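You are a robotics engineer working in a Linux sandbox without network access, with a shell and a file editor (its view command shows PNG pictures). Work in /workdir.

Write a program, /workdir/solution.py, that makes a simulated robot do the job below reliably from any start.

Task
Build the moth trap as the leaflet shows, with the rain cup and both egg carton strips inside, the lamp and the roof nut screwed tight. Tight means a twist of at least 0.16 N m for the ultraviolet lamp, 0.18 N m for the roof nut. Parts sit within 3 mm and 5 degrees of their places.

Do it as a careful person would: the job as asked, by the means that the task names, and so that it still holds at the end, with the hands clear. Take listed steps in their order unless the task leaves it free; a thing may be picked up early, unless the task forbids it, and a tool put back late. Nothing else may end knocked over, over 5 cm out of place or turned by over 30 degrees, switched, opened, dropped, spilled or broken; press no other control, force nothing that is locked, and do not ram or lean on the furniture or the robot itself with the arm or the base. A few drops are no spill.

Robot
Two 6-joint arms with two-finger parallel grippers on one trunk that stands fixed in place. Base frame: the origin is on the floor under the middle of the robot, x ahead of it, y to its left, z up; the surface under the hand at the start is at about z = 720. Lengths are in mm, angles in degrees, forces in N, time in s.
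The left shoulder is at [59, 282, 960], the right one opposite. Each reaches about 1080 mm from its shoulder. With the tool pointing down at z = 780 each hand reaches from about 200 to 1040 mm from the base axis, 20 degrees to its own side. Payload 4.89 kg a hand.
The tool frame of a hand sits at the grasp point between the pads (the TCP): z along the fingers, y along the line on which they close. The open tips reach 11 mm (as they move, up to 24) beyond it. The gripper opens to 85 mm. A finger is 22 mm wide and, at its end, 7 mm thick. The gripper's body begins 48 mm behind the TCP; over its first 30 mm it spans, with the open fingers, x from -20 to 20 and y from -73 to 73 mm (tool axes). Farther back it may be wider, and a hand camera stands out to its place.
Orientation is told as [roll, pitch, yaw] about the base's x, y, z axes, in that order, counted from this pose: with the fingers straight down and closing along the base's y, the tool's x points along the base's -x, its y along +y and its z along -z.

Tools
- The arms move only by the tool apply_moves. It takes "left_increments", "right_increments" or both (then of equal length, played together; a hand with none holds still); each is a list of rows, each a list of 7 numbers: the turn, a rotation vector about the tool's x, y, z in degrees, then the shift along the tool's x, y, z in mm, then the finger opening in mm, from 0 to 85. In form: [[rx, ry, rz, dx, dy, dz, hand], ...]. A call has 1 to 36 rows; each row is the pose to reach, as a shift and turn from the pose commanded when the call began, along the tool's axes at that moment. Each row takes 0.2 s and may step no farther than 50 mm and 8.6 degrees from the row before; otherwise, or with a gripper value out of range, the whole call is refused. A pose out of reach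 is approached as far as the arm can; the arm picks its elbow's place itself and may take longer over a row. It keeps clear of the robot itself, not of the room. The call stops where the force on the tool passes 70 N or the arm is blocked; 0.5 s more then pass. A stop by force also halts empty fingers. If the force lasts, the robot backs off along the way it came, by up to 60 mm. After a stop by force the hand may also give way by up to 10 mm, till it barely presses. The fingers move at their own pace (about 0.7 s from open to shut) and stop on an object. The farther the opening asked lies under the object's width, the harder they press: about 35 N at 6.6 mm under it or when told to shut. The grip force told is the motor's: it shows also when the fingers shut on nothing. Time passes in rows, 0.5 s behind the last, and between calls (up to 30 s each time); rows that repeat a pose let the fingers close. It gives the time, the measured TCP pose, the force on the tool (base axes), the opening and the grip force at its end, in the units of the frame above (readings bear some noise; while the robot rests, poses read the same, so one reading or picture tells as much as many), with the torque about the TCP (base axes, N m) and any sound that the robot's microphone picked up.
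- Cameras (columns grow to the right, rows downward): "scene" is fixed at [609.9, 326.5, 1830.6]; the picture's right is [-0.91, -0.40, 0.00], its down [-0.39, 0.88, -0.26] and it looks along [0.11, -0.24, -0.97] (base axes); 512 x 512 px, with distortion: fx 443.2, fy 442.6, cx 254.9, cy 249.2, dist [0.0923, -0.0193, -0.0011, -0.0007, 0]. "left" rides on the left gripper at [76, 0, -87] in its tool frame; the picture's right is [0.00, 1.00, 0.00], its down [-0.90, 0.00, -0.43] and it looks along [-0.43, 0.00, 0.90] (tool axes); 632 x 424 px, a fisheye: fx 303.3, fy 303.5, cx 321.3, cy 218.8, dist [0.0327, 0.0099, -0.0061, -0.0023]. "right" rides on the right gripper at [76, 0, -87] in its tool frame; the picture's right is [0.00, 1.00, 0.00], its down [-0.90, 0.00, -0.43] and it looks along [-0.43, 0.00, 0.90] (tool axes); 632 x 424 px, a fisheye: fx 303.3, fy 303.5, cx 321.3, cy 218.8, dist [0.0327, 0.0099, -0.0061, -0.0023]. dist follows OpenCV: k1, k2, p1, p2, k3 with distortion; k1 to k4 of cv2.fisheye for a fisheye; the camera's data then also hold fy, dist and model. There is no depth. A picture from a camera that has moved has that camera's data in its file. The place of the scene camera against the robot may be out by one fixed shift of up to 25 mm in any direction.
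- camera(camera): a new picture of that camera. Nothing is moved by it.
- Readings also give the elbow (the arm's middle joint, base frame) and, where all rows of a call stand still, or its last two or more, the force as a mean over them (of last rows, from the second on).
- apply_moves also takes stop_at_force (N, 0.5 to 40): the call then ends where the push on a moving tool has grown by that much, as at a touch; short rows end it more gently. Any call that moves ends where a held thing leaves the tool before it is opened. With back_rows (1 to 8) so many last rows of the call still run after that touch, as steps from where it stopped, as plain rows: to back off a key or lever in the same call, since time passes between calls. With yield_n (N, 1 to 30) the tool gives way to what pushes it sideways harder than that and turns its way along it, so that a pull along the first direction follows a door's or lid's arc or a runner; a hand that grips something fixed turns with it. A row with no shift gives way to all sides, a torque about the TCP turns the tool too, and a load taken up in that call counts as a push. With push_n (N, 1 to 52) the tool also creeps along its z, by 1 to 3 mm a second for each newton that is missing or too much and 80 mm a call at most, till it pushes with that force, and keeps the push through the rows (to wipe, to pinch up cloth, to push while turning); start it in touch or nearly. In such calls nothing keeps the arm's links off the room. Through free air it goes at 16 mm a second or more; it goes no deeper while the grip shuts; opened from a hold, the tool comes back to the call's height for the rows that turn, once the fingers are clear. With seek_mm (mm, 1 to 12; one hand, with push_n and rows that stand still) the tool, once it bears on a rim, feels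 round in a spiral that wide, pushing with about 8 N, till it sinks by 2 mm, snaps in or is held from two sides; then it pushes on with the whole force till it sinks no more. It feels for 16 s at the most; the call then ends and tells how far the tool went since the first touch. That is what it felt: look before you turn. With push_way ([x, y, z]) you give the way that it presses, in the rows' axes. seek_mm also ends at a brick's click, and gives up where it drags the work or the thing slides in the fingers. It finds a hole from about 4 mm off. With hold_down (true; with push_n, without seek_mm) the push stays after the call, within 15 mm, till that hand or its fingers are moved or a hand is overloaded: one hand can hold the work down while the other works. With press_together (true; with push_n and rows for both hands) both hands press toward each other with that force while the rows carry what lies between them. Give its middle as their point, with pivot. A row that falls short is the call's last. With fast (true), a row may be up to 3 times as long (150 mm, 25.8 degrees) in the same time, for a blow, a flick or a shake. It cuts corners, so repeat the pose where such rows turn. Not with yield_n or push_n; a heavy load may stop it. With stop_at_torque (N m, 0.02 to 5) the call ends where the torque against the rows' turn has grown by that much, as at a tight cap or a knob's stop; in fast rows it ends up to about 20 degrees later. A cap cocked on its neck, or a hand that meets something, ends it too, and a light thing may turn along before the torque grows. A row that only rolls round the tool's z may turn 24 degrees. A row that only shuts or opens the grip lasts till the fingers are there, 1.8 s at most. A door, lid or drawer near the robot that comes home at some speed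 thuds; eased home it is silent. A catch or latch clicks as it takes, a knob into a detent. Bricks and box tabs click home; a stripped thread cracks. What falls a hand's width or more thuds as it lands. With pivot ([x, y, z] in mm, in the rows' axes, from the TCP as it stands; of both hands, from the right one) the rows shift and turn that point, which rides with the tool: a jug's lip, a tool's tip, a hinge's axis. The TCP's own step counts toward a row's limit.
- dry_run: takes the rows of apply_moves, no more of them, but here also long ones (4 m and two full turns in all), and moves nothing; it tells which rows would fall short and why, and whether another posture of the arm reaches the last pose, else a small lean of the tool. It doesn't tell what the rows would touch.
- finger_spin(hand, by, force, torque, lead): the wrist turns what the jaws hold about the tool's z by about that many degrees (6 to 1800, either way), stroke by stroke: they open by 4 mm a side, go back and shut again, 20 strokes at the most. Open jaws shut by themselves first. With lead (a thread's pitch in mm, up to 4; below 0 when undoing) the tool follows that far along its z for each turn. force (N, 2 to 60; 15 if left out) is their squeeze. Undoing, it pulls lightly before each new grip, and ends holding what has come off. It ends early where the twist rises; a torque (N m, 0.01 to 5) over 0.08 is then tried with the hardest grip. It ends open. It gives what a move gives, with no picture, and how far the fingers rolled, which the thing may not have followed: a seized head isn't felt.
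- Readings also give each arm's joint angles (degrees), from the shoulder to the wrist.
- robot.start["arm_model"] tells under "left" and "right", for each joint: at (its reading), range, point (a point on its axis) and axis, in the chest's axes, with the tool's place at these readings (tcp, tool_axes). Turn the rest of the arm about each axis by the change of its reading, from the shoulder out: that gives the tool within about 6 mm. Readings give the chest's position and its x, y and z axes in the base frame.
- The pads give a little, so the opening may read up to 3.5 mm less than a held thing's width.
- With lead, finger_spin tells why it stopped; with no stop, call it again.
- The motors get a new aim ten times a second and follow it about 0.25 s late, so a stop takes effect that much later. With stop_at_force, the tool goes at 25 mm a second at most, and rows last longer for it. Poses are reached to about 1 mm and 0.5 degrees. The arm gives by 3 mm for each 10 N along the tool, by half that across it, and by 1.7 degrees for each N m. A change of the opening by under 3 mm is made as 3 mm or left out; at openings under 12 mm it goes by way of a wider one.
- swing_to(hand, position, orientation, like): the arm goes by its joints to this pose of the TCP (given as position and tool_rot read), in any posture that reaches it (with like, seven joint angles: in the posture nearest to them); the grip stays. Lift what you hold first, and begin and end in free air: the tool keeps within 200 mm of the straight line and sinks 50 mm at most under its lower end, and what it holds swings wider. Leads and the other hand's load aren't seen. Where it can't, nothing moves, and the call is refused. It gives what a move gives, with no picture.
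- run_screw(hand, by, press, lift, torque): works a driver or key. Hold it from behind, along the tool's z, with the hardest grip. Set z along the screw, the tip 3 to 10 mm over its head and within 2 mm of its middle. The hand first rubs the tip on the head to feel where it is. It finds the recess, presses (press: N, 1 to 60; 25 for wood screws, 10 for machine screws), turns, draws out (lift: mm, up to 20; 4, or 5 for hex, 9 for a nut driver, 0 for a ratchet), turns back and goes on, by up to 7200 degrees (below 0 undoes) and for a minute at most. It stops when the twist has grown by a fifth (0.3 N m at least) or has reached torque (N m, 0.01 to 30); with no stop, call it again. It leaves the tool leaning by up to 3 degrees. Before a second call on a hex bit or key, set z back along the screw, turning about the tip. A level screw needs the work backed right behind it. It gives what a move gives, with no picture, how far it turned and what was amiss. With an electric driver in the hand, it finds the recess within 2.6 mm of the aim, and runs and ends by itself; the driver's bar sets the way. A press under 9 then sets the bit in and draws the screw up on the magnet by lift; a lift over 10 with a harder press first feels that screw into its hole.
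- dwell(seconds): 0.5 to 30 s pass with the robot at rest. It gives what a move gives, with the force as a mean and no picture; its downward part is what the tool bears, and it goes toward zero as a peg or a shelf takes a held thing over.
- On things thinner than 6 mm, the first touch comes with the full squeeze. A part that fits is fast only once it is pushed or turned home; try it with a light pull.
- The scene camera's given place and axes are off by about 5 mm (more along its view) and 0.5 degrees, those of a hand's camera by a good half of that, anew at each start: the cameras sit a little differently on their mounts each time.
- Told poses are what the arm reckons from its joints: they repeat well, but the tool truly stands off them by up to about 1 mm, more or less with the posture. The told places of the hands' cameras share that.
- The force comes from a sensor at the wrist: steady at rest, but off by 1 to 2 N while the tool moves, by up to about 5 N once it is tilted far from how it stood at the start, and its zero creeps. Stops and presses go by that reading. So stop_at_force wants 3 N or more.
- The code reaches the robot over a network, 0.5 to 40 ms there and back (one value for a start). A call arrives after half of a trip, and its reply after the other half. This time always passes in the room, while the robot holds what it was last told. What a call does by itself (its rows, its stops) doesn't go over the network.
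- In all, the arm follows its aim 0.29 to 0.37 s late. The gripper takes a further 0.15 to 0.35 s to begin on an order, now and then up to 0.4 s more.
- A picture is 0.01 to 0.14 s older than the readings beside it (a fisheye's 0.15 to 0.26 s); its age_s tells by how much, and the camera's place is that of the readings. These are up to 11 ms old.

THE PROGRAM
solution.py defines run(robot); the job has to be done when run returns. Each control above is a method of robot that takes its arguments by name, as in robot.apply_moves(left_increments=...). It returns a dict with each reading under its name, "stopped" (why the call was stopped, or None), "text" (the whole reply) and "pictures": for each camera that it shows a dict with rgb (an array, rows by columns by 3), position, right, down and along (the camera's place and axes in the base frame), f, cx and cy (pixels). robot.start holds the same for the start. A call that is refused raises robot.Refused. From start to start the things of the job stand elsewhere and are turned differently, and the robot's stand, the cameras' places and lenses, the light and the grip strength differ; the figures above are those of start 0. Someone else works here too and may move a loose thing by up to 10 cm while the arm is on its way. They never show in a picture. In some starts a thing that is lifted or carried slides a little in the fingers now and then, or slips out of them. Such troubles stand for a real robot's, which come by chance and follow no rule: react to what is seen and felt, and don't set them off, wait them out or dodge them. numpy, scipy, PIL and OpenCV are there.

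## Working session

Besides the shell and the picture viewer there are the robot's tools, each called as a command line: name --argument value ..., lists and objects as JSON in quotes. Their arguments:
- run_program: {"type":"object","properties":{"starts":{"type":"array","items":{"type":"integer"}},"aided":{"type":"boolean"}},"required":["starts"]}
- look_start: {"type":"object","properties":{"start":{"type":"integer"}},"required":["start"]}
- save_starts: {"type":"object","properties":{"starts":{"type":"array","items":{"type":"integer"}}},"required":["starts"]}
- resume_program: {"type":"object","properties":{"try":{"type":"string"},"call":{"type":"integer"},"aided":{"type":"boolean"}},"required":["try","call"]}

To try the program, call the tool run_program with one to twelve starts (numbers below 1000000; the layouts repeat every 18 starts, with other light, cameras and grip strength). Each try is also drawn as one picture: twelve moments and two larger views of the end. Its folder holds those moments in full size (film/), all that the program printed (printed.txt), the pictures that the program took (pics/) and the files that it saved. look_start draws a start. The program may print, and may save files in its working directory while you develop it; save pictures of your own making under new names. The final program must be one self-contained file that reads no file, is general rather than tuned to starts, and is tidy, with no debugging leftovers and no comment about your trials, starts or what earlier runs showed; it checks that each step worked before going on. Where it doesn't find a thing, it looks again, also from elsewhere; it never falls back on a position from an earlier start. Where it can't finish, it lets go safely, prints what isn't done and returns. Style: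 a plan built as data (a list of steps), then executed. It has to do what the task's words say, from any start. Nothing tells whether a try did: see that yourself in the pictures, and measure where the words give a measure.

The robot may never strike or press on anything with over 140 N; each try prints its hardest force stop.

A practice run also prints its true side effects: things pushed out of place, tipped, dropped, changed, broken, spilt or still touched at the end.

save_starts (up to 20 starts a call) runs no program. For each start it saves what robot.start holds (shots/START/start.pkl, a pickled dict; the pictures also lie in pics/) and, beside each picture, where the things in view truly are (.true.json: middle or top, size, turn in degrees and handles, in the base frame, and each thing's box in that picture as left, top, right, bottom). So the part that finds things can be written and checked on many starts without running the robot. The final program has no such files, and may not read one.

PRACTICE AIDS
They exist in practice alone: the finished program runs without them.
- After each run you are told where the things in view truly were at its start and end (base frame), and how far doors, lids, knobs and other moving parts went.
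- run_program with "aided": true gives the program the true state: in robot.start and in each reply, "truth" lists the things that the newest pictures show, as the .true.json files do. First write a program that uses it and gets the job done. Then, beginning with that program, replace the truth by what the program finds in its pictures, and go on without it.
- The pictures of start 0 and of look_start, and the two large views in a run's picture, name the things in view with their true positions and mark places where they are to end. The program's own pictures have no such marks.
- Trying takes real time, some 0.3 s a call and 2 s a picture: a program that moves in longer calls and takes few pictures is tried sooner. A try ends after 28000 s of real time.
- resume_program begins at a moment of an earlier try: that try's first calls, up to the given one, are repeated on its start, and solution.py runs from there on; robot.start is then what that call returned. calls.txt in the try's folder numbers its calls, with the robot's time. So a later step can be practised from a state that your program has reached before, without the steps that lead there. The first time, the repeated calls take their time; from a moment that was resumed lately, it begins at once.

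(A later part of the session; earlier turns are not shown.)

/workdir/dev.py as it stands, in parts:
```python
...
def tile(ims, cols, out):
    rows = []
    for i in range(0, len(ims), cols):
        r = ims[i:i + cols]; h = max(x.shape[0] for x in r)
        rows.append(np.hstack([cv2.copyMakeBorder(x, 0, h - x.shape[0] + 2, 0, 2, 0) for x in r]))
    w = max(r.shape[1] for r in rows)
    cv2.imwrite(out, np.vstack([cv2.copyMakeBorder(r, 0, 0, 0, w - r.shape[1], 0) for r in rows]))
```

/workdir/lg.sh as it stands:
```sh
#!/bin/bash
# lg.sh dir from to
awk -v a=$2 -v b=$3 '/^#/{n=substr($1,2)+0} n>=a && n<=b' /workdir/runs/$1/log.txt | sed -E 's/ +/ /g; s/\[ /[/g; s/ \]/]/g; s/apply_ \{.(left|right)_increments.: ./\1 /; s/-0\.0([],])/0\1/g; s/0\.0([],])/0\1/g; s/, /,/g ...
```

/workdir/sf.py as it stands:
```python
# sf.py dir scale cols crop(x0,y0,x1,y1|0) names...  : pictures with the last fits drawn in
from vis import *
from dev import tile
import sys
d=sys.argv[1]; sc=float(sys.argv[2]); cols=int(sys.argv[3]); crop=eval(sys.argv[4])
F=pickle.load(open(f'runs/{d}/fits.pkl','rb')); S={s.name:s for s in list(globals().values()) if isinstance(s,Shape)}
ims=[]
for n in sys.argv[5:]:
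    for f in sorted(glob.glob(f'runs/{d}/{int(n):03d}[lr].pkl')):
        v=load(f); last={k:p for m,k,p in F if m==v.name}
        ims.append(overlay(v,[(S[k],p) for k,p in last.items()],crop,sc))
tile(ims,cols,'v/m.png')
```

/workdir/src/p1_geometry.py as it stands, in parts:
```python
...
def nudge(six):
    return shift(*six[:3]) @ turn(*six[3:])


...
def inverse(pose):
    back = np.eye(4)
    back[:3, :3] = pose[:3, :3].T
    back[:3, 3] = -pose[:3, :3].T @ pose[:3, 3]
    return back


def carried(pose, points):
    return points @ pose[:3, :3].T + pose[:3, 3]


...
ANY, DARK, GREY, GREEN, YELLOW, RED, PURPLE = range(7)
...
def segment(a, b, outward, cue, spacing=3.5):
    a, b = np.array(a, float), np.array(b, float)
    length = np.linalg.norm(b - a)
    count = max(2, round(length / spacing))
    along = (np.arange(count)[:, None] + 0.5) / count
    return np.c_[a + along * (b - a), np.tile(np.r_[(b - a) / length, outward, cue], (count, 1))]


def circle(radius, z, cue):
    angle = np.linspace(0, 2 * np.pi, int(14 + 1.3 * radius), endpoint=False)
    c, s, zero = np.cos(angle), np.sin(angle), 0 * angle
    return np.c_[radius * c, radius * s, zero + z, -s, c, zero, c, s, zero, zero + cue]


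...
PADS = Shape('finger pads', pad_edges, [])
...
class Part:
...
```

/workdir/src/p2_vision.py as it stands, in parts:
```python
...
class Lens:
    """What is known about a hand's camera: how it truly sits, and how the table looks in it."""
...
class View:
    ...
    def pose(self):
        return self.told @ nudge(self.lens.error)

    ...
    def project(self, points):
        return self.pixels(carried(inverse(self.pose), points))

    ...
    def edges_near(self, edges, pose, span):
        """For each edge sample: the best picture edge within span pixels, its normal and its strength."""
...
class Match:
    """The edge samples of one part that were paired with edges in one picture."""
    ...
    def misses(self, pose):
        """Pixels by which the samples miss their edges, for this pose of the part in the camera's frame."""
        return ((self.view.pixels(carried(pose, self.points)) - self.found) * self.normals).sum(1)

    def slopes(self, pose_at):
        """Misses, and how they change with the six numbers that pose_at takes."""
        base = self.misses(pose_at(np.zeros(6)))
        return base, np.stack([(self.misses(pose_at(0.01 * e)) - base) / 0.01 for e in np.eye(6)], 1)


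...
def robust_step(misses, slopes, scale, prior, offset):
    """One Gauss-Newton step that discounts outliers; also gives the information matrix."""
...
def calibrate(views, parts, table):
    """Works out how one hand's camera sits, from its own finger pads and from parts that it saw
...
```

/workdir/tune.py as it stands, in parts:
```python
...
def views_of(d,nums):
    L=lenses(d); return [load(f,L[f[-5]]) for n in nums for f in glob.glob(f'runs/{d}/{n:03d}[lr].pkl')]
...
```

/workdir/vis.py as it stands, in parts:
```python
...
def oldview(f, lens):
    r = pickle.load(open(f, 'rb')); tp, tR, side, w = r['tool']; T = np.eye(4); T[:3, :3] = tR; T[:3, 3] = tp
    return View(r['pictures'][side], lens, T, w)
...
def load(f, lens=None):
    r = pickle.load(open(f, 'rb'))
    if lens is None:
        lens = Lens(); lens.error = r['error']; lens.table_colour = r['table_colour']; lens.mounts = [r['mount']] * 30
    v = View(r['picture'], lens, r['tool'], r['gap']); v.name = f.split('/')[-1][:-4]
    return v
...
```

```bash
cd /workdir && ./lg.sh 013_start3 40 160 175 | grep -v ' look ' | grep -E 'fit|load|left \[|=====|stop' | cut -c1-190
```

```text
 fit tub s0.94/145 at [791.88 35.95 719.85] yaw 66.44 d[1.51 -1.33 0.08 -0.03 -0.01 0.36]
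 fit tub s0.60/93 at [790.36 35.01 719.96] yaw 66.43 d[-1.47 1.02 0.19 -0.02 -0.01 -0.01]
===== tub state 44
 fit rain cup s0.96/78 at [881.64 -447.98 719.77] yaw 0.38 d[1.4 0.42 -0. -0. 0. 0.06]
 fit rain cup s0.91/74 at [881.88 -448.23 719.79] yaw 0.18 d[0.24 -0.24 0.02 0. 0. -0.2]
#50 t99 right 12r [0.1,0,0.1,0.3,-0.1,31.9,54.0]','stop_at_force': 6} -> p[882. -448.4 758.5] rot[0.1 0. -14.7] F[0.1 0.2 0.2] T[-0.01 0.01 0.01] gap54.1 gf0.1 
 fit rain cup s0.80/44 at [882.68 -448.07 719.77] yaw 0.30 d[0.73 0.54 0.01 -0. -0. -0.]
#53 t103 right 7r [0,0,0,0.1,-0.2,-30,33.0]','stop_at_force': 40} -> p[881.7 -448.7 788.3] rot[-0.4 0.2 -14.7] F[0.2 0.6 -0.3] T[-0.06 0.02 -0.01] gap35.5 gf18.2 
 load 0.69 38 [0. 0. 0. 0. 0. 0.] askew 0.76 [-1.88 0.62 1.85 0.28 1.06 -0.]
 fit tub s0.86/98 at [791.39 36.51 719.8] yaw 66.26 d[1.8 -0.35 0.03 -0.03 0.01 -0.17]
 load 0.73 40 [0. 0. 0. 0. 0. 0.] askew 0.84 [-1.68 0.5 1.58 0.25 0.96 -0.]
 fit tub s0.93/71 at [791.01 35.17 719.77] yaw 66.43 d[-1.38 -0.2 -0. 0.02 0.01 0.17]
===== over seat state 61
#62 t115 right 23r [0.3,0,0.1,-0.2,-0.6,21.0,33.0]','stop_at_force': 10} -> p[790. 35. 778.9] rot[-0.1 0. 21.5] F[0. -0.1 1.6] T[-0.01 0.06 0.02] gap35.5 gf17.9 stopped in row
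 left [-0.2 0.76 16.44 0.22 -0.29 0.07]
 fit rain cup s0.26/21 at [796.06 42.9 716.08] yaw 36.55 d[8.65 3.22 -7.69 6.65 -2.81 -0.05]
===== placed rain cup state 66
 fit egg carton strip s0.70/113 at [739. -119.91 719.78] yaw 94.20 d[0.06 -1.48 0.01 -0. 0. -1.51]
 fit egg carton strip s0.77/109 at [737.52 -119.48 719.79] yaw 94.88 d[0.53 1.47 0.02 -0. -0. 0.62]
#75 t136 left 12r [-0.2,-0.2,0.1,-0.2,0.1,31.9,26.0]','stop_at_force': 6} -> p[737.9 -120. 773.5] rot[0.2 -0.2 4.5] F[0.5 -0.1 0.1] T[0.02 0.08 0.02] gap25.9 gf0.0 
 fit egg carton strip s0.75/89 at [738.07 -119.52 719.77] yaw 94.80 d[0.53 0.26 0. -0.01 -0.02 0.31]
#78 t139 left 7r [0,0,0,-0.1,0.1,-30,0]','stop_at_force': 40} -> p[737.6 -119.8 803.6] rot[0.2 -0.2 4.5] F[0. 0. -0.5] T[-0.01 0.01 0.] gap22.1 gf23.5 
 load 0.76 90 [0. 0. 0. 0. 0. 0.] askew 0.76 [-0.08 -0.5 -0.31 -1.5 0.03 -0.]
 fit tub s0.74/93 at [792.03 35.14 719.63] yaw 66.07 d[0.38 -0.94 -0.14 -0.01 -0. -0.36]
 load 0.56 80 [-0.01 0.11 -15.66 0. 0. 0.] askew 0.59 [0. 0.61 -15.58 2.01 0.01 0.06]
 fit tub s0.58/52 at [797.46 30.27 719.75] yaw 66.35 d[-2.25 -6.93 -0.02 -0. 0. 0.28]
===== over seat state 86
#87 t150 left 14r [0.1,0.2,0.3,-0.1,0.8,13.0,0]','stop_at_force': 10} -> p[752. 50.3 789.2] rot[0.2 -0.4 -23.7] F[-1.3 0.5 0.7] T[0. 0.05 0.01] gap22.1 gf23.6 
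 left [0.54 -0.59 -4.05 -0.22 0.01 0.26]
 fit egg carton strip s0.47/48 at [748.68 51.41 728.28] yaw 65.72 d[-0.2 3.15 4.51 -4.62 0.34 -0.64]
===== placed egg carton strip state 91
 fit egg carton strip s0.68/109 at [745.59 -418.58 719.78] yaw 131.13 d[0.31 -1.67 0.02 -0.01 -0. -1.01]
 fit egg carton strip s0.76/105 at [746. -417.7 719.82] yaw 132.50 d[0.39 -0.87 0.05 0. -0. 1.39]
#100 t169 right 12r [-0.1,0,0.2,0.2,0.4,32.4,26.0]','stop_at_force': 6} -> p[745.2 -417.2 773.6] rot[-0.1 0. 42.2] F[-0.2 0.3 0.2] T[-0.04 -0.05 0.01] gap25.9 gf0.1 
 fit egg carton strip s0.71/82 at [745.66 -416.49 719.77] yaw 132.39 d[0.54 0.26 0. 0. -0.04 0.2]
#103 t172 right 7r [0,0,0,0,-0.1,-30,0]','stop_at_force': 40} -> p[745.3 -417.5 803.5] rot[-0.1 0. 42.2] F[0. -0.5 -0.2] T[0.07 0.01 -0.01] gap22.4 gf23.8 
 load 0.69 79 [0. 0. 0. 0. 0. 0.] askew 0.81 [0.22 1.63 3.6 0.23 -0. 0.02]
 fit tub s0.68/67 at [796.73 31.01 719.88] yaw 66.20 d[0.39 0.96 0.11 -0.01 0. -0.15]
 load 0.7 81 [0. 0. 0. 0. 0. 0.] askew 0.85 [0.22 1.05 2.45 -0.73 -0.01 0.01]
 fit tub s0.50/27 at [785.67 37.01 719.76] yaw 66.06 d[1.02 12.55 -0. -0. 0. -0.15]
===== over seat state 111
#112 t184 right 12r [-0.2,-0.5,-0.2,-0.6,-0.6,10.8,0]','stop_at_force': 10} -> p[841.8 11.7 784.7] rot[0. 0.2 -23.7] F[0. 0.1 0.4] T[-0.02 -0.01 -0.02] gap22.1 gf23.8 stopped 
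 left [0.78 0.38 6.95 0.17 -0.09 0.29]
 fit egg carton strip s0.80/118 at [841.61 10.37 729.35] yaw 66.00 d[-0.78 0.61 5.59 12.13 0.98 -0.1]
===== placed egg carton strip state 116
 fit funnel lid s0.95/329 at [895.05 374.35 719.58] yaw 23.43 d[-0.04 0.03 -0.19 0. -0.01 -0.03]
 fit funnel lid s0.94/273 at [894.65 374.36 719.52] yaw 23.43 d[-0.36 0.18 -0.24 0.02 -0.03 -0.01]
#125 t202 left 12r [0.2,0,0.1,0.3,-0.1,31.7,52.0]','stop_at_force': 6} -> p[894.5 373.8 788.9] rot[-0.3 -0.1 23.5] F[0.4 0.3 -0.2] T[-0.03 0.06 0.01] gap52.0 gf0.1 
 fit funnel lid s0.93/217 at [894.58 374.14 719.69] yaw 23.43 d[-0.3 0.61 -0.08 0.02 -0.16 0.43]
#128 t206 left 7r [0,0,0,-0.1,-0.2,-30,24.0]','stop_at_force': 40} -> p[894.4 373.9 818.7] rot[-0.3 -0.1 23.] F[0.5 -0.2 -2.4] T[0.02 0.07 0.] gap32.0 gf23.9 
 load 0.92 219 [-0.01 -0.14 -6.69 -0.09 -0.02 0.82] askew 0.92 [-0.01 -0.14 -6.69 -0.09 -0.02 0.82]
 fit tub s0.00/0 at [796.73 31.01 719.77] yaw 66.20 d[-0. 0. 0. 0. 0. 0.]
 load 0.92 220 [0. 0. 0. 0. 0. 0.] askew 0.92 [-0.01 0. -0.01 -0.02 -0.02 0.03]
 fit tub s0.00/0 at [796.73 31.01 719.77] yaw 66.20 d[-0. 0. 0. 0. 0. 0.]
===== over seat state 137
#138 t221 left 34r [-0.4,0.1,-0.3,0.5,-0.6,32.5,24.0]','stop_at_force': 10} -> p[796.4 30.7 857.2] rot[-0.4 0. -25.2] F[-0.1 -0.4 -1.8] T[0.06 -0.03 0.01] gap32.0 gf23.6 stopp
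 left [-0.17 -0.42 14.63 -0.19 -0.05 -0.15]
 fit funnel lid s0.55/165 at [790.78 33.23 780.07] yaw -23.92 d[-6.34 -0.37 13.3 -0.28 4.82 -0.14]
===== placed funnel lid state 142
 fit ultraviolet lamp s0.84/103 at [702.76 191.49 731.77] yaw -0.50 d[-0.76 0.3 0. -0.01 0. -0.07]
 fit ultraviolet lamp s0.81/104 at [702.37 191.74 731.79] yaw -0.79 d[-0.39 0.25 0.02 0. 0.01 -0.29]
#149 t234 left 12r [-0.2,0.3,0.1,0.7,-0.2,31.9,46.0]','stop_at_force': 6} -> p[701.7 192.1 832.4] rot[0.2 0.1 -0.7] F[0.2 0. -0.1] T[-0.01 0.03 0.01] gap46.4 gf0.0 
 fit ultraviolet lamp s0.69/75 at [702.92 192.24 731.77] yaw -0.68 d[0.6 -0.23 0.01 -0.03 0.04 -0.]
#152 t237 left 7r [0,0,0,0.1,0.1,-30,22.0]','stop_at_force': 40} -> p[701.7 192. 862.6] rot[0.2 0.1 -0.7] F[-0.5 -0.1 -1.4] T[0.02 -0.06 0.] gap28.0 gf18.4 
 load 0.75 82 [0. 0. 0. 0. 0. 0.] askew 0.81 [-0.56 -0.14 -0.38 -0.2 0.67 0.01]
 fit funnel lid s0.40/109 at [794.35 33.45 766.77] yaw -23.72 d[-3.17 1.27 0. 0. -0. 0.08]
 check_load(hand,view)
 File "solution.py",line 1034,in check_load
```

View /workdir/runs/013_start3/film.png

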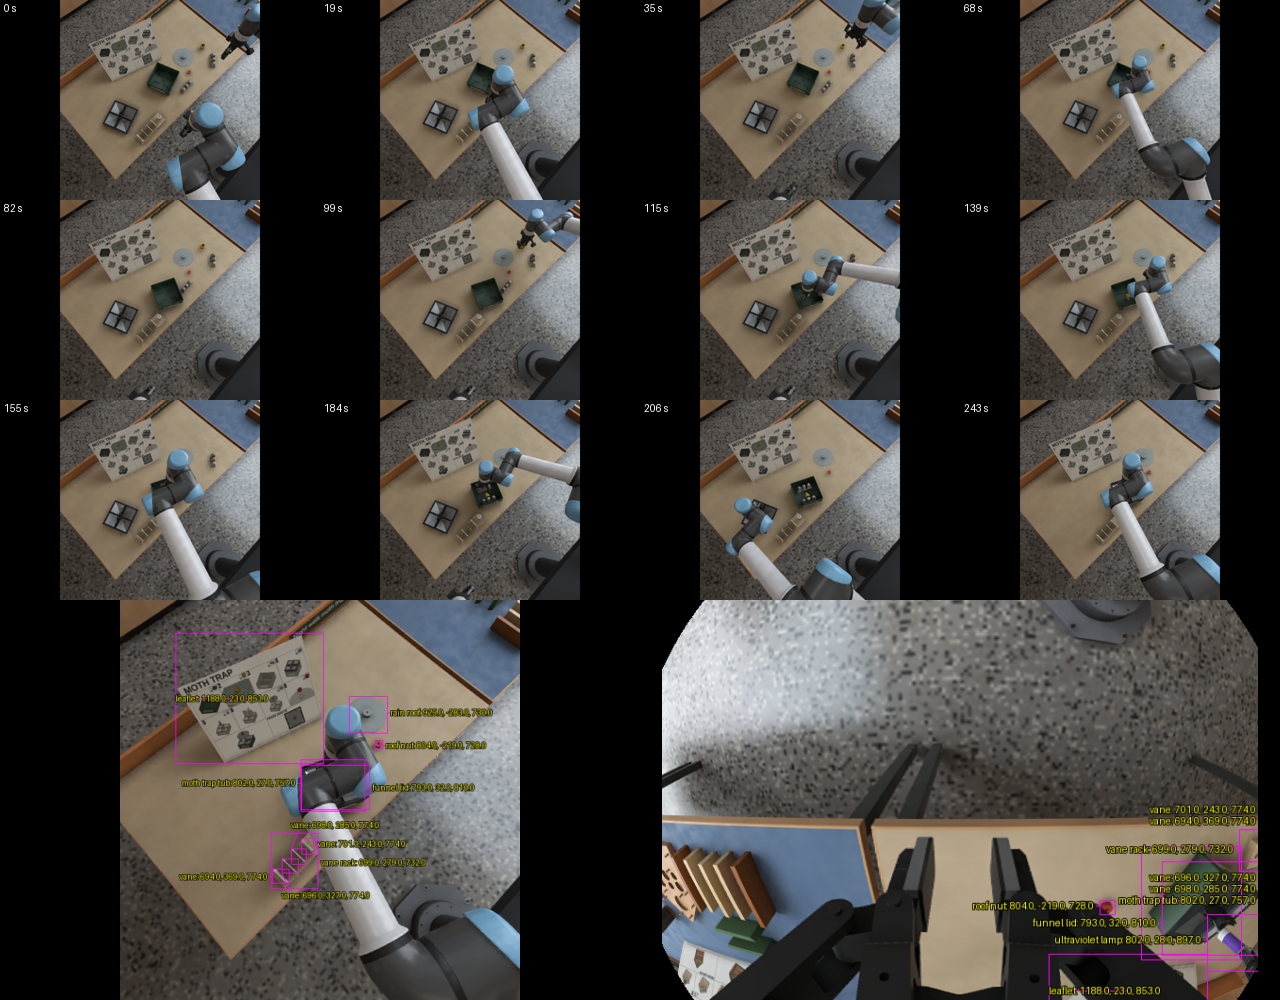

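```bash
cd /workdir && python - <<'E'
import pickle,glob
for f in sorted(glob.glob('runs/013_start3/[0-9]*.pkl')):
    r=pickle.load(open(f,'rb'))
    if int(f[-8:-5])>40: print(f[-8:-4],[(t['name'][-5:],t['centre'],t.get('turn_deg',t.get('turn'))) for t in r['truth'] if any(k in t['name'] for k in ('tub','cup'))]) if int(f[-8:-5])<120 else 0
print(r['truth'][0])
E
python sf.py 013_start3 0.85 3 0 42 44 56 59 81 84 106 109 116
```

```text
042r [('p tub', [791.0, 34.0, 757.0], None), ('n cup', [880.0, -449.0, 737.0], None)]
044r [('p tub', [791.0, 34.0, 757.0], None), ('n cup', [880.0, -449.0, 737.0], None)]
046r [('p tub', [791.0, 34.0, 757.0], None), ('n cup', [880.0, -449.0, 737.0], None)]
048r [('p tub', [791.0, 34.0, 757.0], None), ('n cup', [880.0, -449.0, 737.0], None)]
052r [('p tub', [791.0, 34.0, 757.0], None), ('n cup', [880.0, -448.0, 737.0], None)]
056r [('p tub', [791.0, 34.0, 757.0], None), ('n cup', [789.0, 34.0, 832.0], None)]
059r [('p tub', [791.0, 34.0, 757.0], None), ('n cup', [789.0, 35.0, 764.0], None)]
063r [('p tub', [791.0, 34.0, 757.0], None), ('n cup', [788.0, 34.0, 757.0], None)]
066r [('p tub', [791.0, 34.0, 757.0], None), ('n cup', [774.0, 34.0, 744.0], None)]
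071l [('p tub', [791.0, 34.0, 757.0], None), ('n cup', [774.0, 34.0, 744.0], None)]
073l [('p tub', [791.0, 34.0, 757.0], None), ('n cup', [774.0, 34.0, 744.0], None)]
077l [('p tub', [791.0, 34.0, 757.0], None), ('n cup', [774.0, 34.0, 744.0], None)]
081l [('p tub', [791.0, 34.0, 757.0], None), ('n cup', [774.0, 34.0, 744.0], None)]
084l [('p tub', [797.0, 30.0, 757.0], None), ('n cup', [779.0, 37.0, 741.0], None)]
088l [('p tub', [802.0, 27.0, 757.0], None), ('n cup', [785.0, 35.0, 741.0], None)]
091l [('p tub', [802.0, 27.0, 757.0], None), ('n cup', [785.0, 35.0, 741.0], None)]
096r [('p tub', [802.0, 27.0, 757.0], None), ('n cup', [785.0, 35.0, 741.0], None)]
098r [('p tub', [802.0, 27.0, 757.0], None), ('n cup', [785.0, 35.0, 741.0], None)]
102r [('p tub', [802.0, 27.0, 757.0], None), ('n cup', [785.0, 35.0, 741.0], None)]
106r [('p tub', [802.0, 27.0, 757.0], None), ('n cup', [785.0, 35.0, 741.0], None)]
109r [('p tub', [802.0, 27.0, 757.0], None), ('n cup', [785.0, 35.0, 741.0], None)]
113r [('p tub', [802.0, 27.0, 757.0], None), ('n cup', [785.0, 35.0, 741.0], None)]
116r [('p tub', [802.0, 27.0, 757.0], None), ('n cup', [785.0, 35.0, 741.0], None)]
{'name': 'moth trap tub', 'centre': [802.0, 27.0, 757.0], 'size': [180.0, 180.0, 74.0], 'yaw': 66.0, 'tilt': 0, 'foot_top_z': [720.0, 794.0]}
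```

View /workdir/v/m.png

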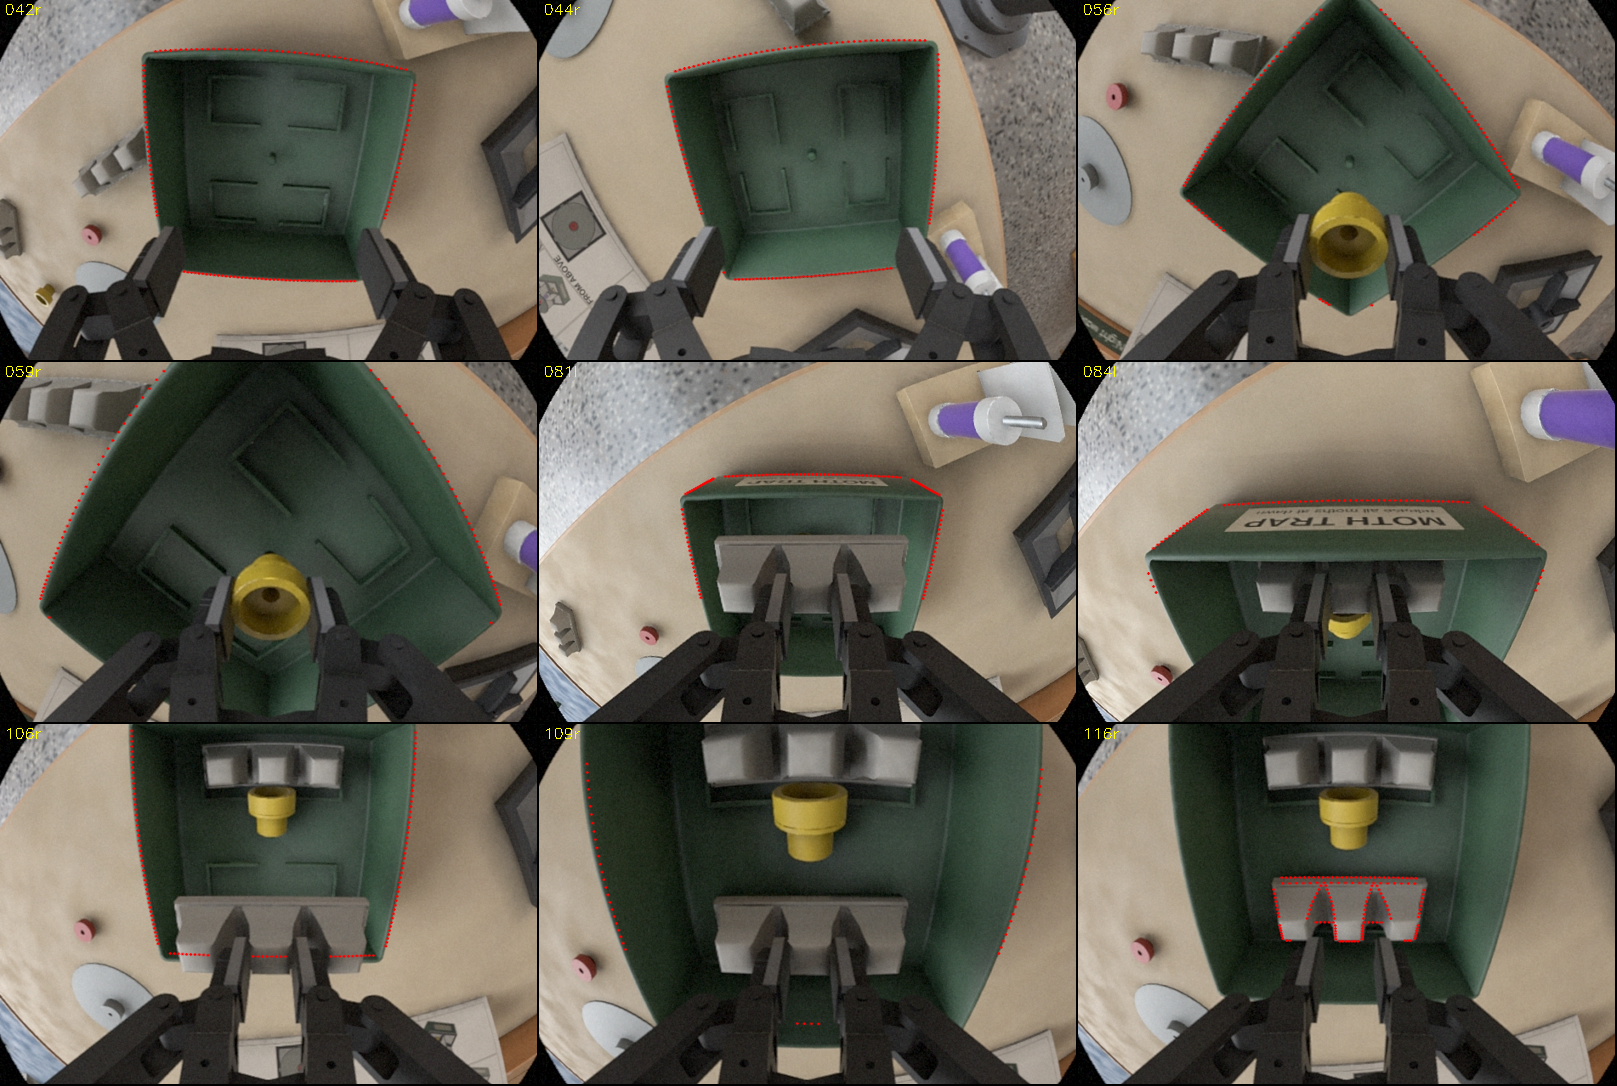

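```bash
cd /workdir && grep -A1 '===== surveyed' runs/013_start3/log.txt runs/011_start3/log.txt runs/011_start7/log.txt runs/008_start2/log.txt | grep array; cat > z3.py <<'E'
from tune import *
d='013_start3'
st=pickle.load(open(f'runs/{d}/state_23.pkl','rb')); S={s.name:s for s in list(globals().values()) if isinstance(s,Shape)}
parts=[Part(S[n],p) for n,p,f in st['parts']]
print([(p.shape.name,p.pose[:3,3].round(1).tolist()) for p in parts])
ims=[]
for nums in ([3,6,8,12],[16,19,21,23]):
    V=views_of(d,nums)
    for v in V[:2]:
        im=cv2.resize((255*(v.rgb[:,:,::-1]/255)**.6).astype(np.uint8),None,fx=6,fy=6,interpolation=cv2.INTER_CUBIC)
        for u in v.project(carried(v.tool,PADS.edges(0)[:,:3])): cv2.circle(im,tuple(int(round(((c+.5)*6-.5)*16)) for c in u),16,(0,0,255),-1,cv2.LINE_AA,4)
        ims.append(np.hstack([im[255*6:345*6,160*6:225*6],im[255*6:345*6,415*6:480*6]]))
tile(ims,2,'v/m.png')
E
python z3.py
```

```text
runs/013_start3/log.txt-[array([ 1.59, -0.16,  3.09, -0.13, -0.  , -0.13]), array([ 2.64,  1.29,  1.06,  0.28, -0.12, -0.51])] 719.7677859952535
runs/011_start3/log.txt-[array([ 1.61, -0.28,  3.2 , -0.15, -0.01, -0.16]), array([ 2.98,  0.08,  1.85,  0.13, -0.21, -0.42])] 719.201801235949
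runs/011_start7/log.txt-[array([ 2.1 , -4.63,  0.18,  0.08,  0.22, -0.16]), array([-1.39,  0.55,  2.24, -0.04, -0.46, -0.19])] 719.9147157987675
runs/008_start2/log.txt-[array([ 3.07, -2.36,  5.43, -0.2 , -0.07,  0.31]), array([-0.12,  0.29,  0.94, -0.15, -0.15, -0.05])] 719.6112733838277
[('tub', [892.6, -28.5, 719.8]), ('funnel lid', [895.1, 374.3, 719.8]), ('rain roof', [925.9, -281.7, 719.8]), ('rain cup', [880.2, -448.4, 719.8]), ('roof nut', [804.2, -218.1, 719.8]), ('ultraviolet lamp', [703.5, 191.2, 731.8]), ('vane', [700.0, 243.4, 725.8]), ('vane', [697.7, 285.4, 725.8]), ('vane', [695.4, 327.3, 725.8]), ('vane', [693.1, 369.2, 725.8]), ('vane rack', [696.6, 306.3, 719.8]), ('egg carton strip', [737.5, -120.1, 719.8]), ('egg carton strip', [744.6, -419.9, 719.8])]
```

View /workdir/v/m.png

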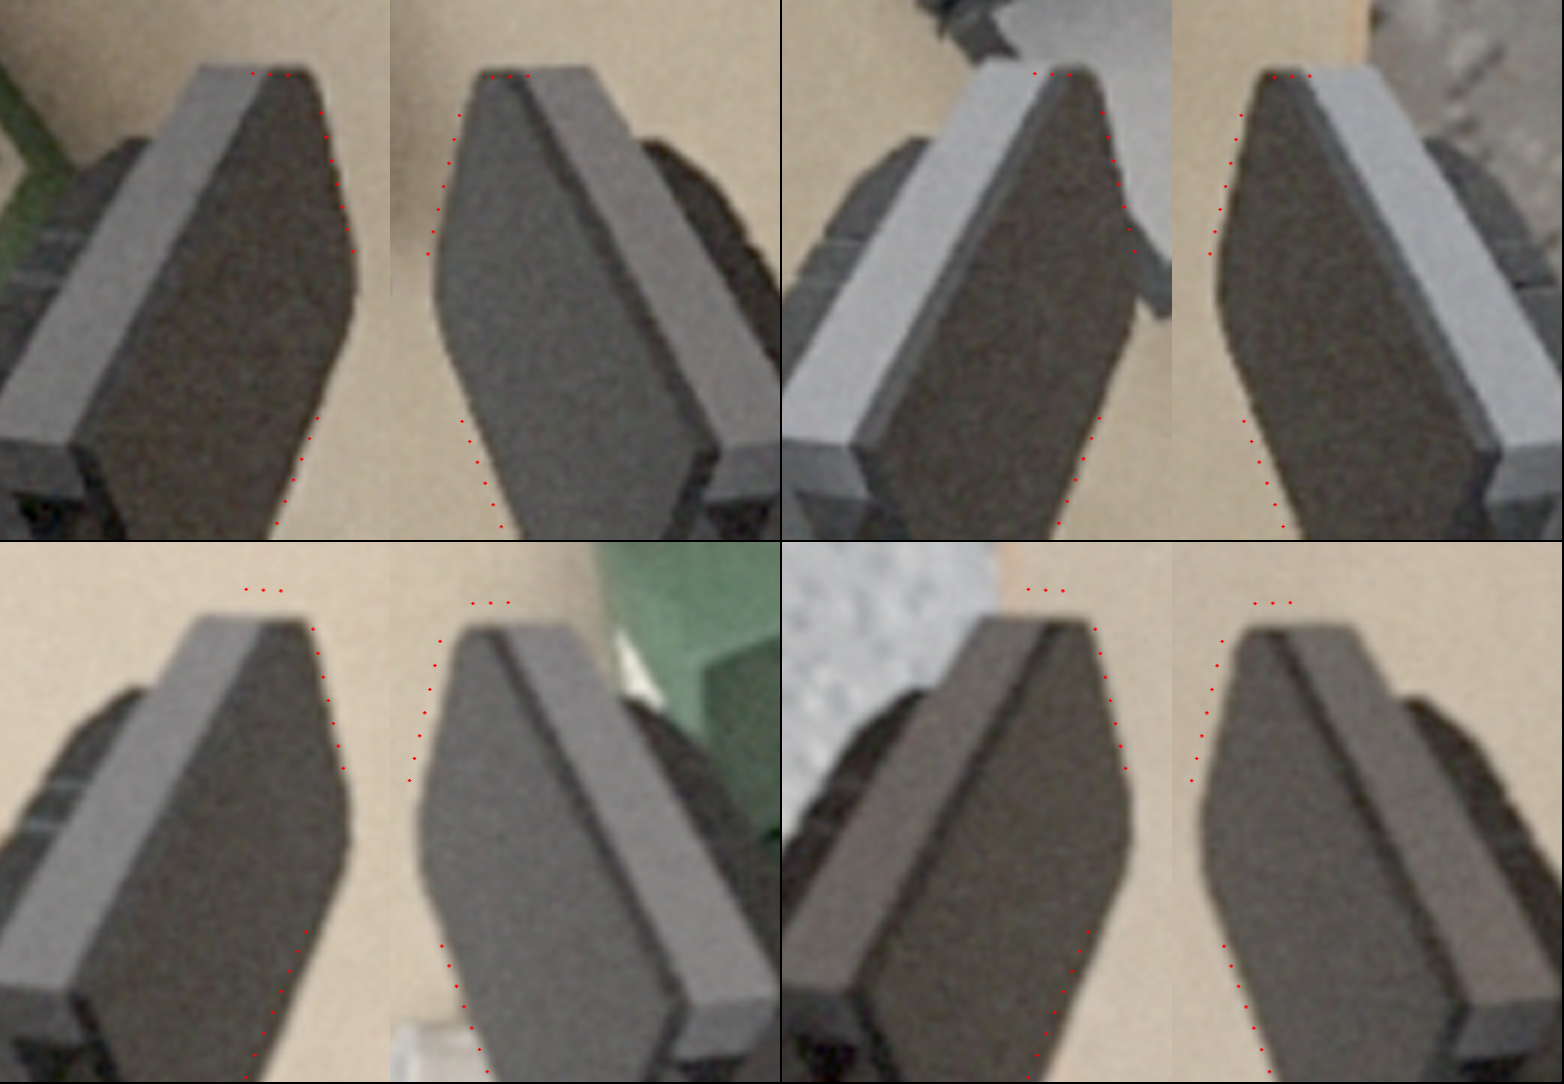

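```bash
cd /workdir && cat t1.py | head -30; ls runs; ls runs/007_start0 runs/006_start18 | tr '\n' ' '
```

```text
from vis import *
import sys
for s in map(int, sys.argv[1:]):
    t0 = time.time(); V = {}
    for a in 'lr':
        lens = Lens(); V[a] = [load(f, lens) for f in sorted(glob.glob(f'runs/007_start{s}/*{a}.pkl'))] if s<18 else [oldview(f'runs/006_start{s}/{a.upper()}{k}.pkl', lens) for k in range(3)]
        learn_table_colour(V[a]); calibrate(V[a], [], 720)
    views = V['l'] + V['r']; parts = []; T = truth(s); print(s,end=' ')
    for sh, n in ((TUB, 1), (LID, 1), (ROOF, 1), (CUP, 1), (NUT, 1), (LAMP, 1), (ROW, 1), (STRIP, 2)):
        fs = detect(views, sh, 720 + sh.stands, count=n, others=parts)
        if len(fs) < n: print('   MISSING', sh.name, n - len(fs),end='')
        for f in fs:
            parts.append(Part(sh, f.pose))
            T2=T+[dict(name=ROW.name,centre=np.mean([t['centre'] for t in T if t['name']=='vane'],0))]
            t = min((t for t in T2 if sh.name in t['name'] and 'rack' not in t['name']), key=lambda t: np.hypot(*(f.pose[:2, 3] - t['centre'][:2])))
            print(f' | {sh.name[-4:]} {np.hypot(*(f.pose[:2,3]-t["centre"][:2])):.1f} s{f.support:.2f}/{f.count}', end='')
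    print(' t', round(time.time() - t0, 1))
002_start10
003_start10
004_start8
005_start10
006_start18
006_start19
006_start20
006_start21
006_start22
006_start23
006_start24
006_start25
006_start26
007_start0
007_start1
007_start14
007_start15
007_start2
007_start3
007_start4
007_start5
007_start6
007_start7
008_start2
009_start2
010_start3
010_start7
011_start3
011_start7
012_start7
013_start3
runs/006_start18: L0.pkl L1.pkl L2.pkl R0.pkl R1.pkl R2.pkl S.pkl calls.txt film film.png pics printed.txt solution.py start.pkl  runs/007_start0: 002l.pkl 004l.pkl 006l.pkl 008l.pkl 011r.pkl 013r.pkl 015r.pkl 017r.pkl calls.txt film film.png log.txt pics printed.txt solution.py 
```

```bash
cd /workdir && cat > z4.py <<'E'
from tune import *
def E(eye,y0,y1,y2,xf,xs,xb,zt,zs,zr):
    edges=[]
    for s in (-1,1):
        edges+=[segment((xb,s*y0,-20),(xb,s*y0,2),(-1,0,0),DARK,1.8),
                segment((-7,s*y0,zs),(8,s*y0,zs),(0,0,1),DARK,1.4),
                segment((xf,s*43.4,zt),(xf,s*48.6,zt),(0,0,1),ANY,0.6),
                segment((xf,s*y2,0),(xf,s*y2,9),(0,s,0),ANY,1.2),
                segment((xf,s*y1,-23),(xf,s*y1,8),(0,-s,0),ANY,2.6),
                segment((xf,s*44.6,zr),(xf,s*48.6,zr),(0,0,-1),ANY,0.7)]
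    return np.vstack(edges)
sets=[]
for s in list(range(8))+[14,15]+list(range(18,27)):
    for a in 'lr':
        lens=Lens(); V=[load(f,lens) for f in sorted(glob.glob(f'runs/007_start{s}/*{a}.pkl'))] if s<18 else [oldview(f'runs/006_start{s}/{a.upper()}{k}.pkl',lens) for k in range(3)]
        calibrate(V,[],720); sets.append((s,a,V))
p=dict(y0=42.55,y1=43.7,y2=49.5,xf=11,xs=11,xb=-10.5,zt=10.5,zs=10.2,zr=-27); names=list(p); n=len(p); p0=np.array(list(p.values()),float)
x=np.r_[np.zeros(n),np.concatenate([V[0].lens.error for _,_,V in sets])]
pri=np.r_[0.01,1,1,.02,1,1,.02,1,1,np.tile([3,3,3,.3,.3,.3],len(sets))]
for w in (8,5,5,3.5,2.5,2,2,2):
    M,S,I=[],[],[]; q=dict(zip(names,p0+x[:n])); e=E(0,**q)
    for gi,(_,_,V) in enumerate(sets):
        own=slice(n+6*gi,n+6*gi+6); V[0].lens.error=x[own].copy()
        for v in V:
            f,nr,st=v.edges_near(e,v.tool,w); idx=np.flatnonzero(st>.006); m=Match(v,e[idx,:3],f[idx],nr[idx],0); B=np.zeros((len(idx),len(x)))
            miss,B[:,own]=m.slopes(lambda d: inverse(v.told@nudge(x[own]+d))@v.tool)
            for k,name in enumerate(names):
                e2=E(0,**{**q,name:q[name]+1e-4}); B[:,k]=(Match(v,e2[idx,:3],m.found,m.normals,0).misses(inverse(v.pose)@v.tool)-miss)/1e-4
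            M.append(miss); S.append(B); I.append(np.c_[np.full(len(idx),gi),idx])
    M=np.concatenate(M); S=np.vstack(S); I=np.vstack(I); st,info=robust_step(M,S,w/2,pri,x); x+=st
R=M+S@st; print(dict(zip(names,(p0+x[:n]).round(2))), (abs(R)<.5).mean())
X=x[n:].reshape(-1,6); print('mean',X.mean(0),'sd',X.std(0))
for gi,(s,a,V) in enumerate(sets): print(s,a,X[gi],round((abs(R[I[:,0]==gi])<.5).mean(),2),end=' | ' if a=='l' else '\n')
ims=[]
for gi in (6,7,14,15):
    v=sets[gi][2][0]; im=cv2.resize((255*(v.rgb[:,:,::-1]/255)**.6).astype(np.uint8),None,fx=4,fy=4,interpolation=cv2.INTER_CUBIC)
    for u in v.project(carried(v.tool,e[:,:3])): cv2.circle(im,tuple(int(round(((c+.5)*4-.5)*16)) for c in u),14,(0,0,255),-1,cv2.LINE_AA,4)
    ims.append(np.hstack([im[250*4:365*4,140*4:225*4],im[250*4:365*4,415*4:500*4]]))
tile(ims,2,'v/m.png')
E
python z4.py
```

```text
{'y0': np.float64(42.55), 'y1': np.float64(44.87), 'y2': np.float64(50.01), 'xf': np.float64(11.0), 'xs': np.float64(11.0), 'xb': np.float64(-9.63), 'zt': np.float64(10.49), 'zs': np.float64(12.13), 'zr': np.float64(-24.08)} 0.9027105838690437
mean [ 0.92 -1.23  1.79  0.03  0.06  0.03] sd [2.04 2.14 3.21 0.12 0.13 0.16]
0 l [ 0.36  1.77 12.18 -0.03  0.17 -0.12] 0.85 | 0 r [-0.24 -0.81  1.91 -0.08  0.13 -0.1 ] 0.94
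1 l [ 0.17 -2.73 -4.61  0.15  0.43  0.19] 0.94 | 1 r [ 0.85  1.49 -0.62 -0.03 -0.02  0.23] 0.9
2 l [ 2.58 -2.72  6.39  0.01  0.03  0.06] 0.89 | 2 r [-0.67 -1.63  2.31 -0.08 -0.    0.  ] 0.81
3 l [ 1.   -0.61  4.8   0.12  0.07 -0.12] 0.94 | 3 r [ 2.21 -2.03  2.95  0.14 -0.15 -0.3 ] 0.95
4 l [ 3.36  1.55  0.05  0.25 -0.01  0.11] 0.97 | 4 r [-3.   -0.67  2.08  0.06 -0.07 -0.16] 0.86
5 l [-0.01 -1.18  1.44  0.05  0.03  0.24] 0.91 | 5 r [ 2.68 -3.72  3.85 -0.01  0.01  0.28] 0.96
6 l [ 2.58  3.55  5.93 -0.16  0.12 -0.06] 0.93 | 6 r [ 0.22 -0.66  4.75  0.08  0.01  0.11] 0.92
7 l [ 1.77 -6.34  2.8   0.11  0.23 -0.24] 0.92 | 7 r [-2.19 -1.48  4.   -0.07 -0.25  0.01] 0.94
14 l [ 0.82  2.2  -2.53  0.06 -0.    0.21] 0.95 | 14 r [ 1.15 -3.27 -0.78  0.17  0.06 -0.04] 0.97
15 l [ 2.65 -0.69 -4.64  0.25 -0.02  0.03] 0.88 | 15 r [-2.87 -0.87 -2.18  0.07  0.33  0.06] 0.89
18 l [ 0.62 -1.95  3.06 -0.08 -0.04 -0.04] 0.93 | 18 r [1.89 0.64 0.79 0.07 0.01 0.1 ] 0.98
19 l [ 3.48 -0.22  1.86 -0.12 -0.05  0.02] 0.8 | 19 r [ 2.12 -0.85 -0.45  0.04 -0.04  0.02] 0.92
20 l [-0.71 -1.33  4.73  0.11  0.11  0.04] 0.85 | 20 r [ 5.28 -0.45 -1.98 -0.15  0.29 -0.11] 0.98
21 l [ 1.58 -3.19  0.28 -0.    0.1   0.07] 0.89 | 21 r [ 1.33 -3.98  0.16 -0.05 -0.04 -0.03] 0.91
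22 l [3.06 2.65 0.86 0.03 0.08 0.18] 0.7 | 22 r [ 1.48 -1.15  6.65  0.04  0.15 -0.1 ] 0.93
23 l [ 1.59 -3.9   1.53 -0.1   0.12  0.1 ] 0.9 | 23 r [-0.85 -1.36  0.53  0.35  0.23 -0.  ] 0.91
24 l [-2.62 -0.54 -0.78  0.04 -0.05 -0.29] 0.72 | 24 r [ 1.49 -2.38  2.52  0.13  0.05  0.21] 0.89
25 l [ 0.66 -2.03 -0.73 -0.02  0.15  0.21] 0.86 | 25 r [ 4.87 -3.94  1.73 -0.2   0.16  0.37] 0.91
26 l [ 0.37  1.33  4.56  0.15  0.13 -0.25] 0.93 | 26 r [-4.02 -5.17  2.64 -0.13 -0.17  0.12] 0.94
```

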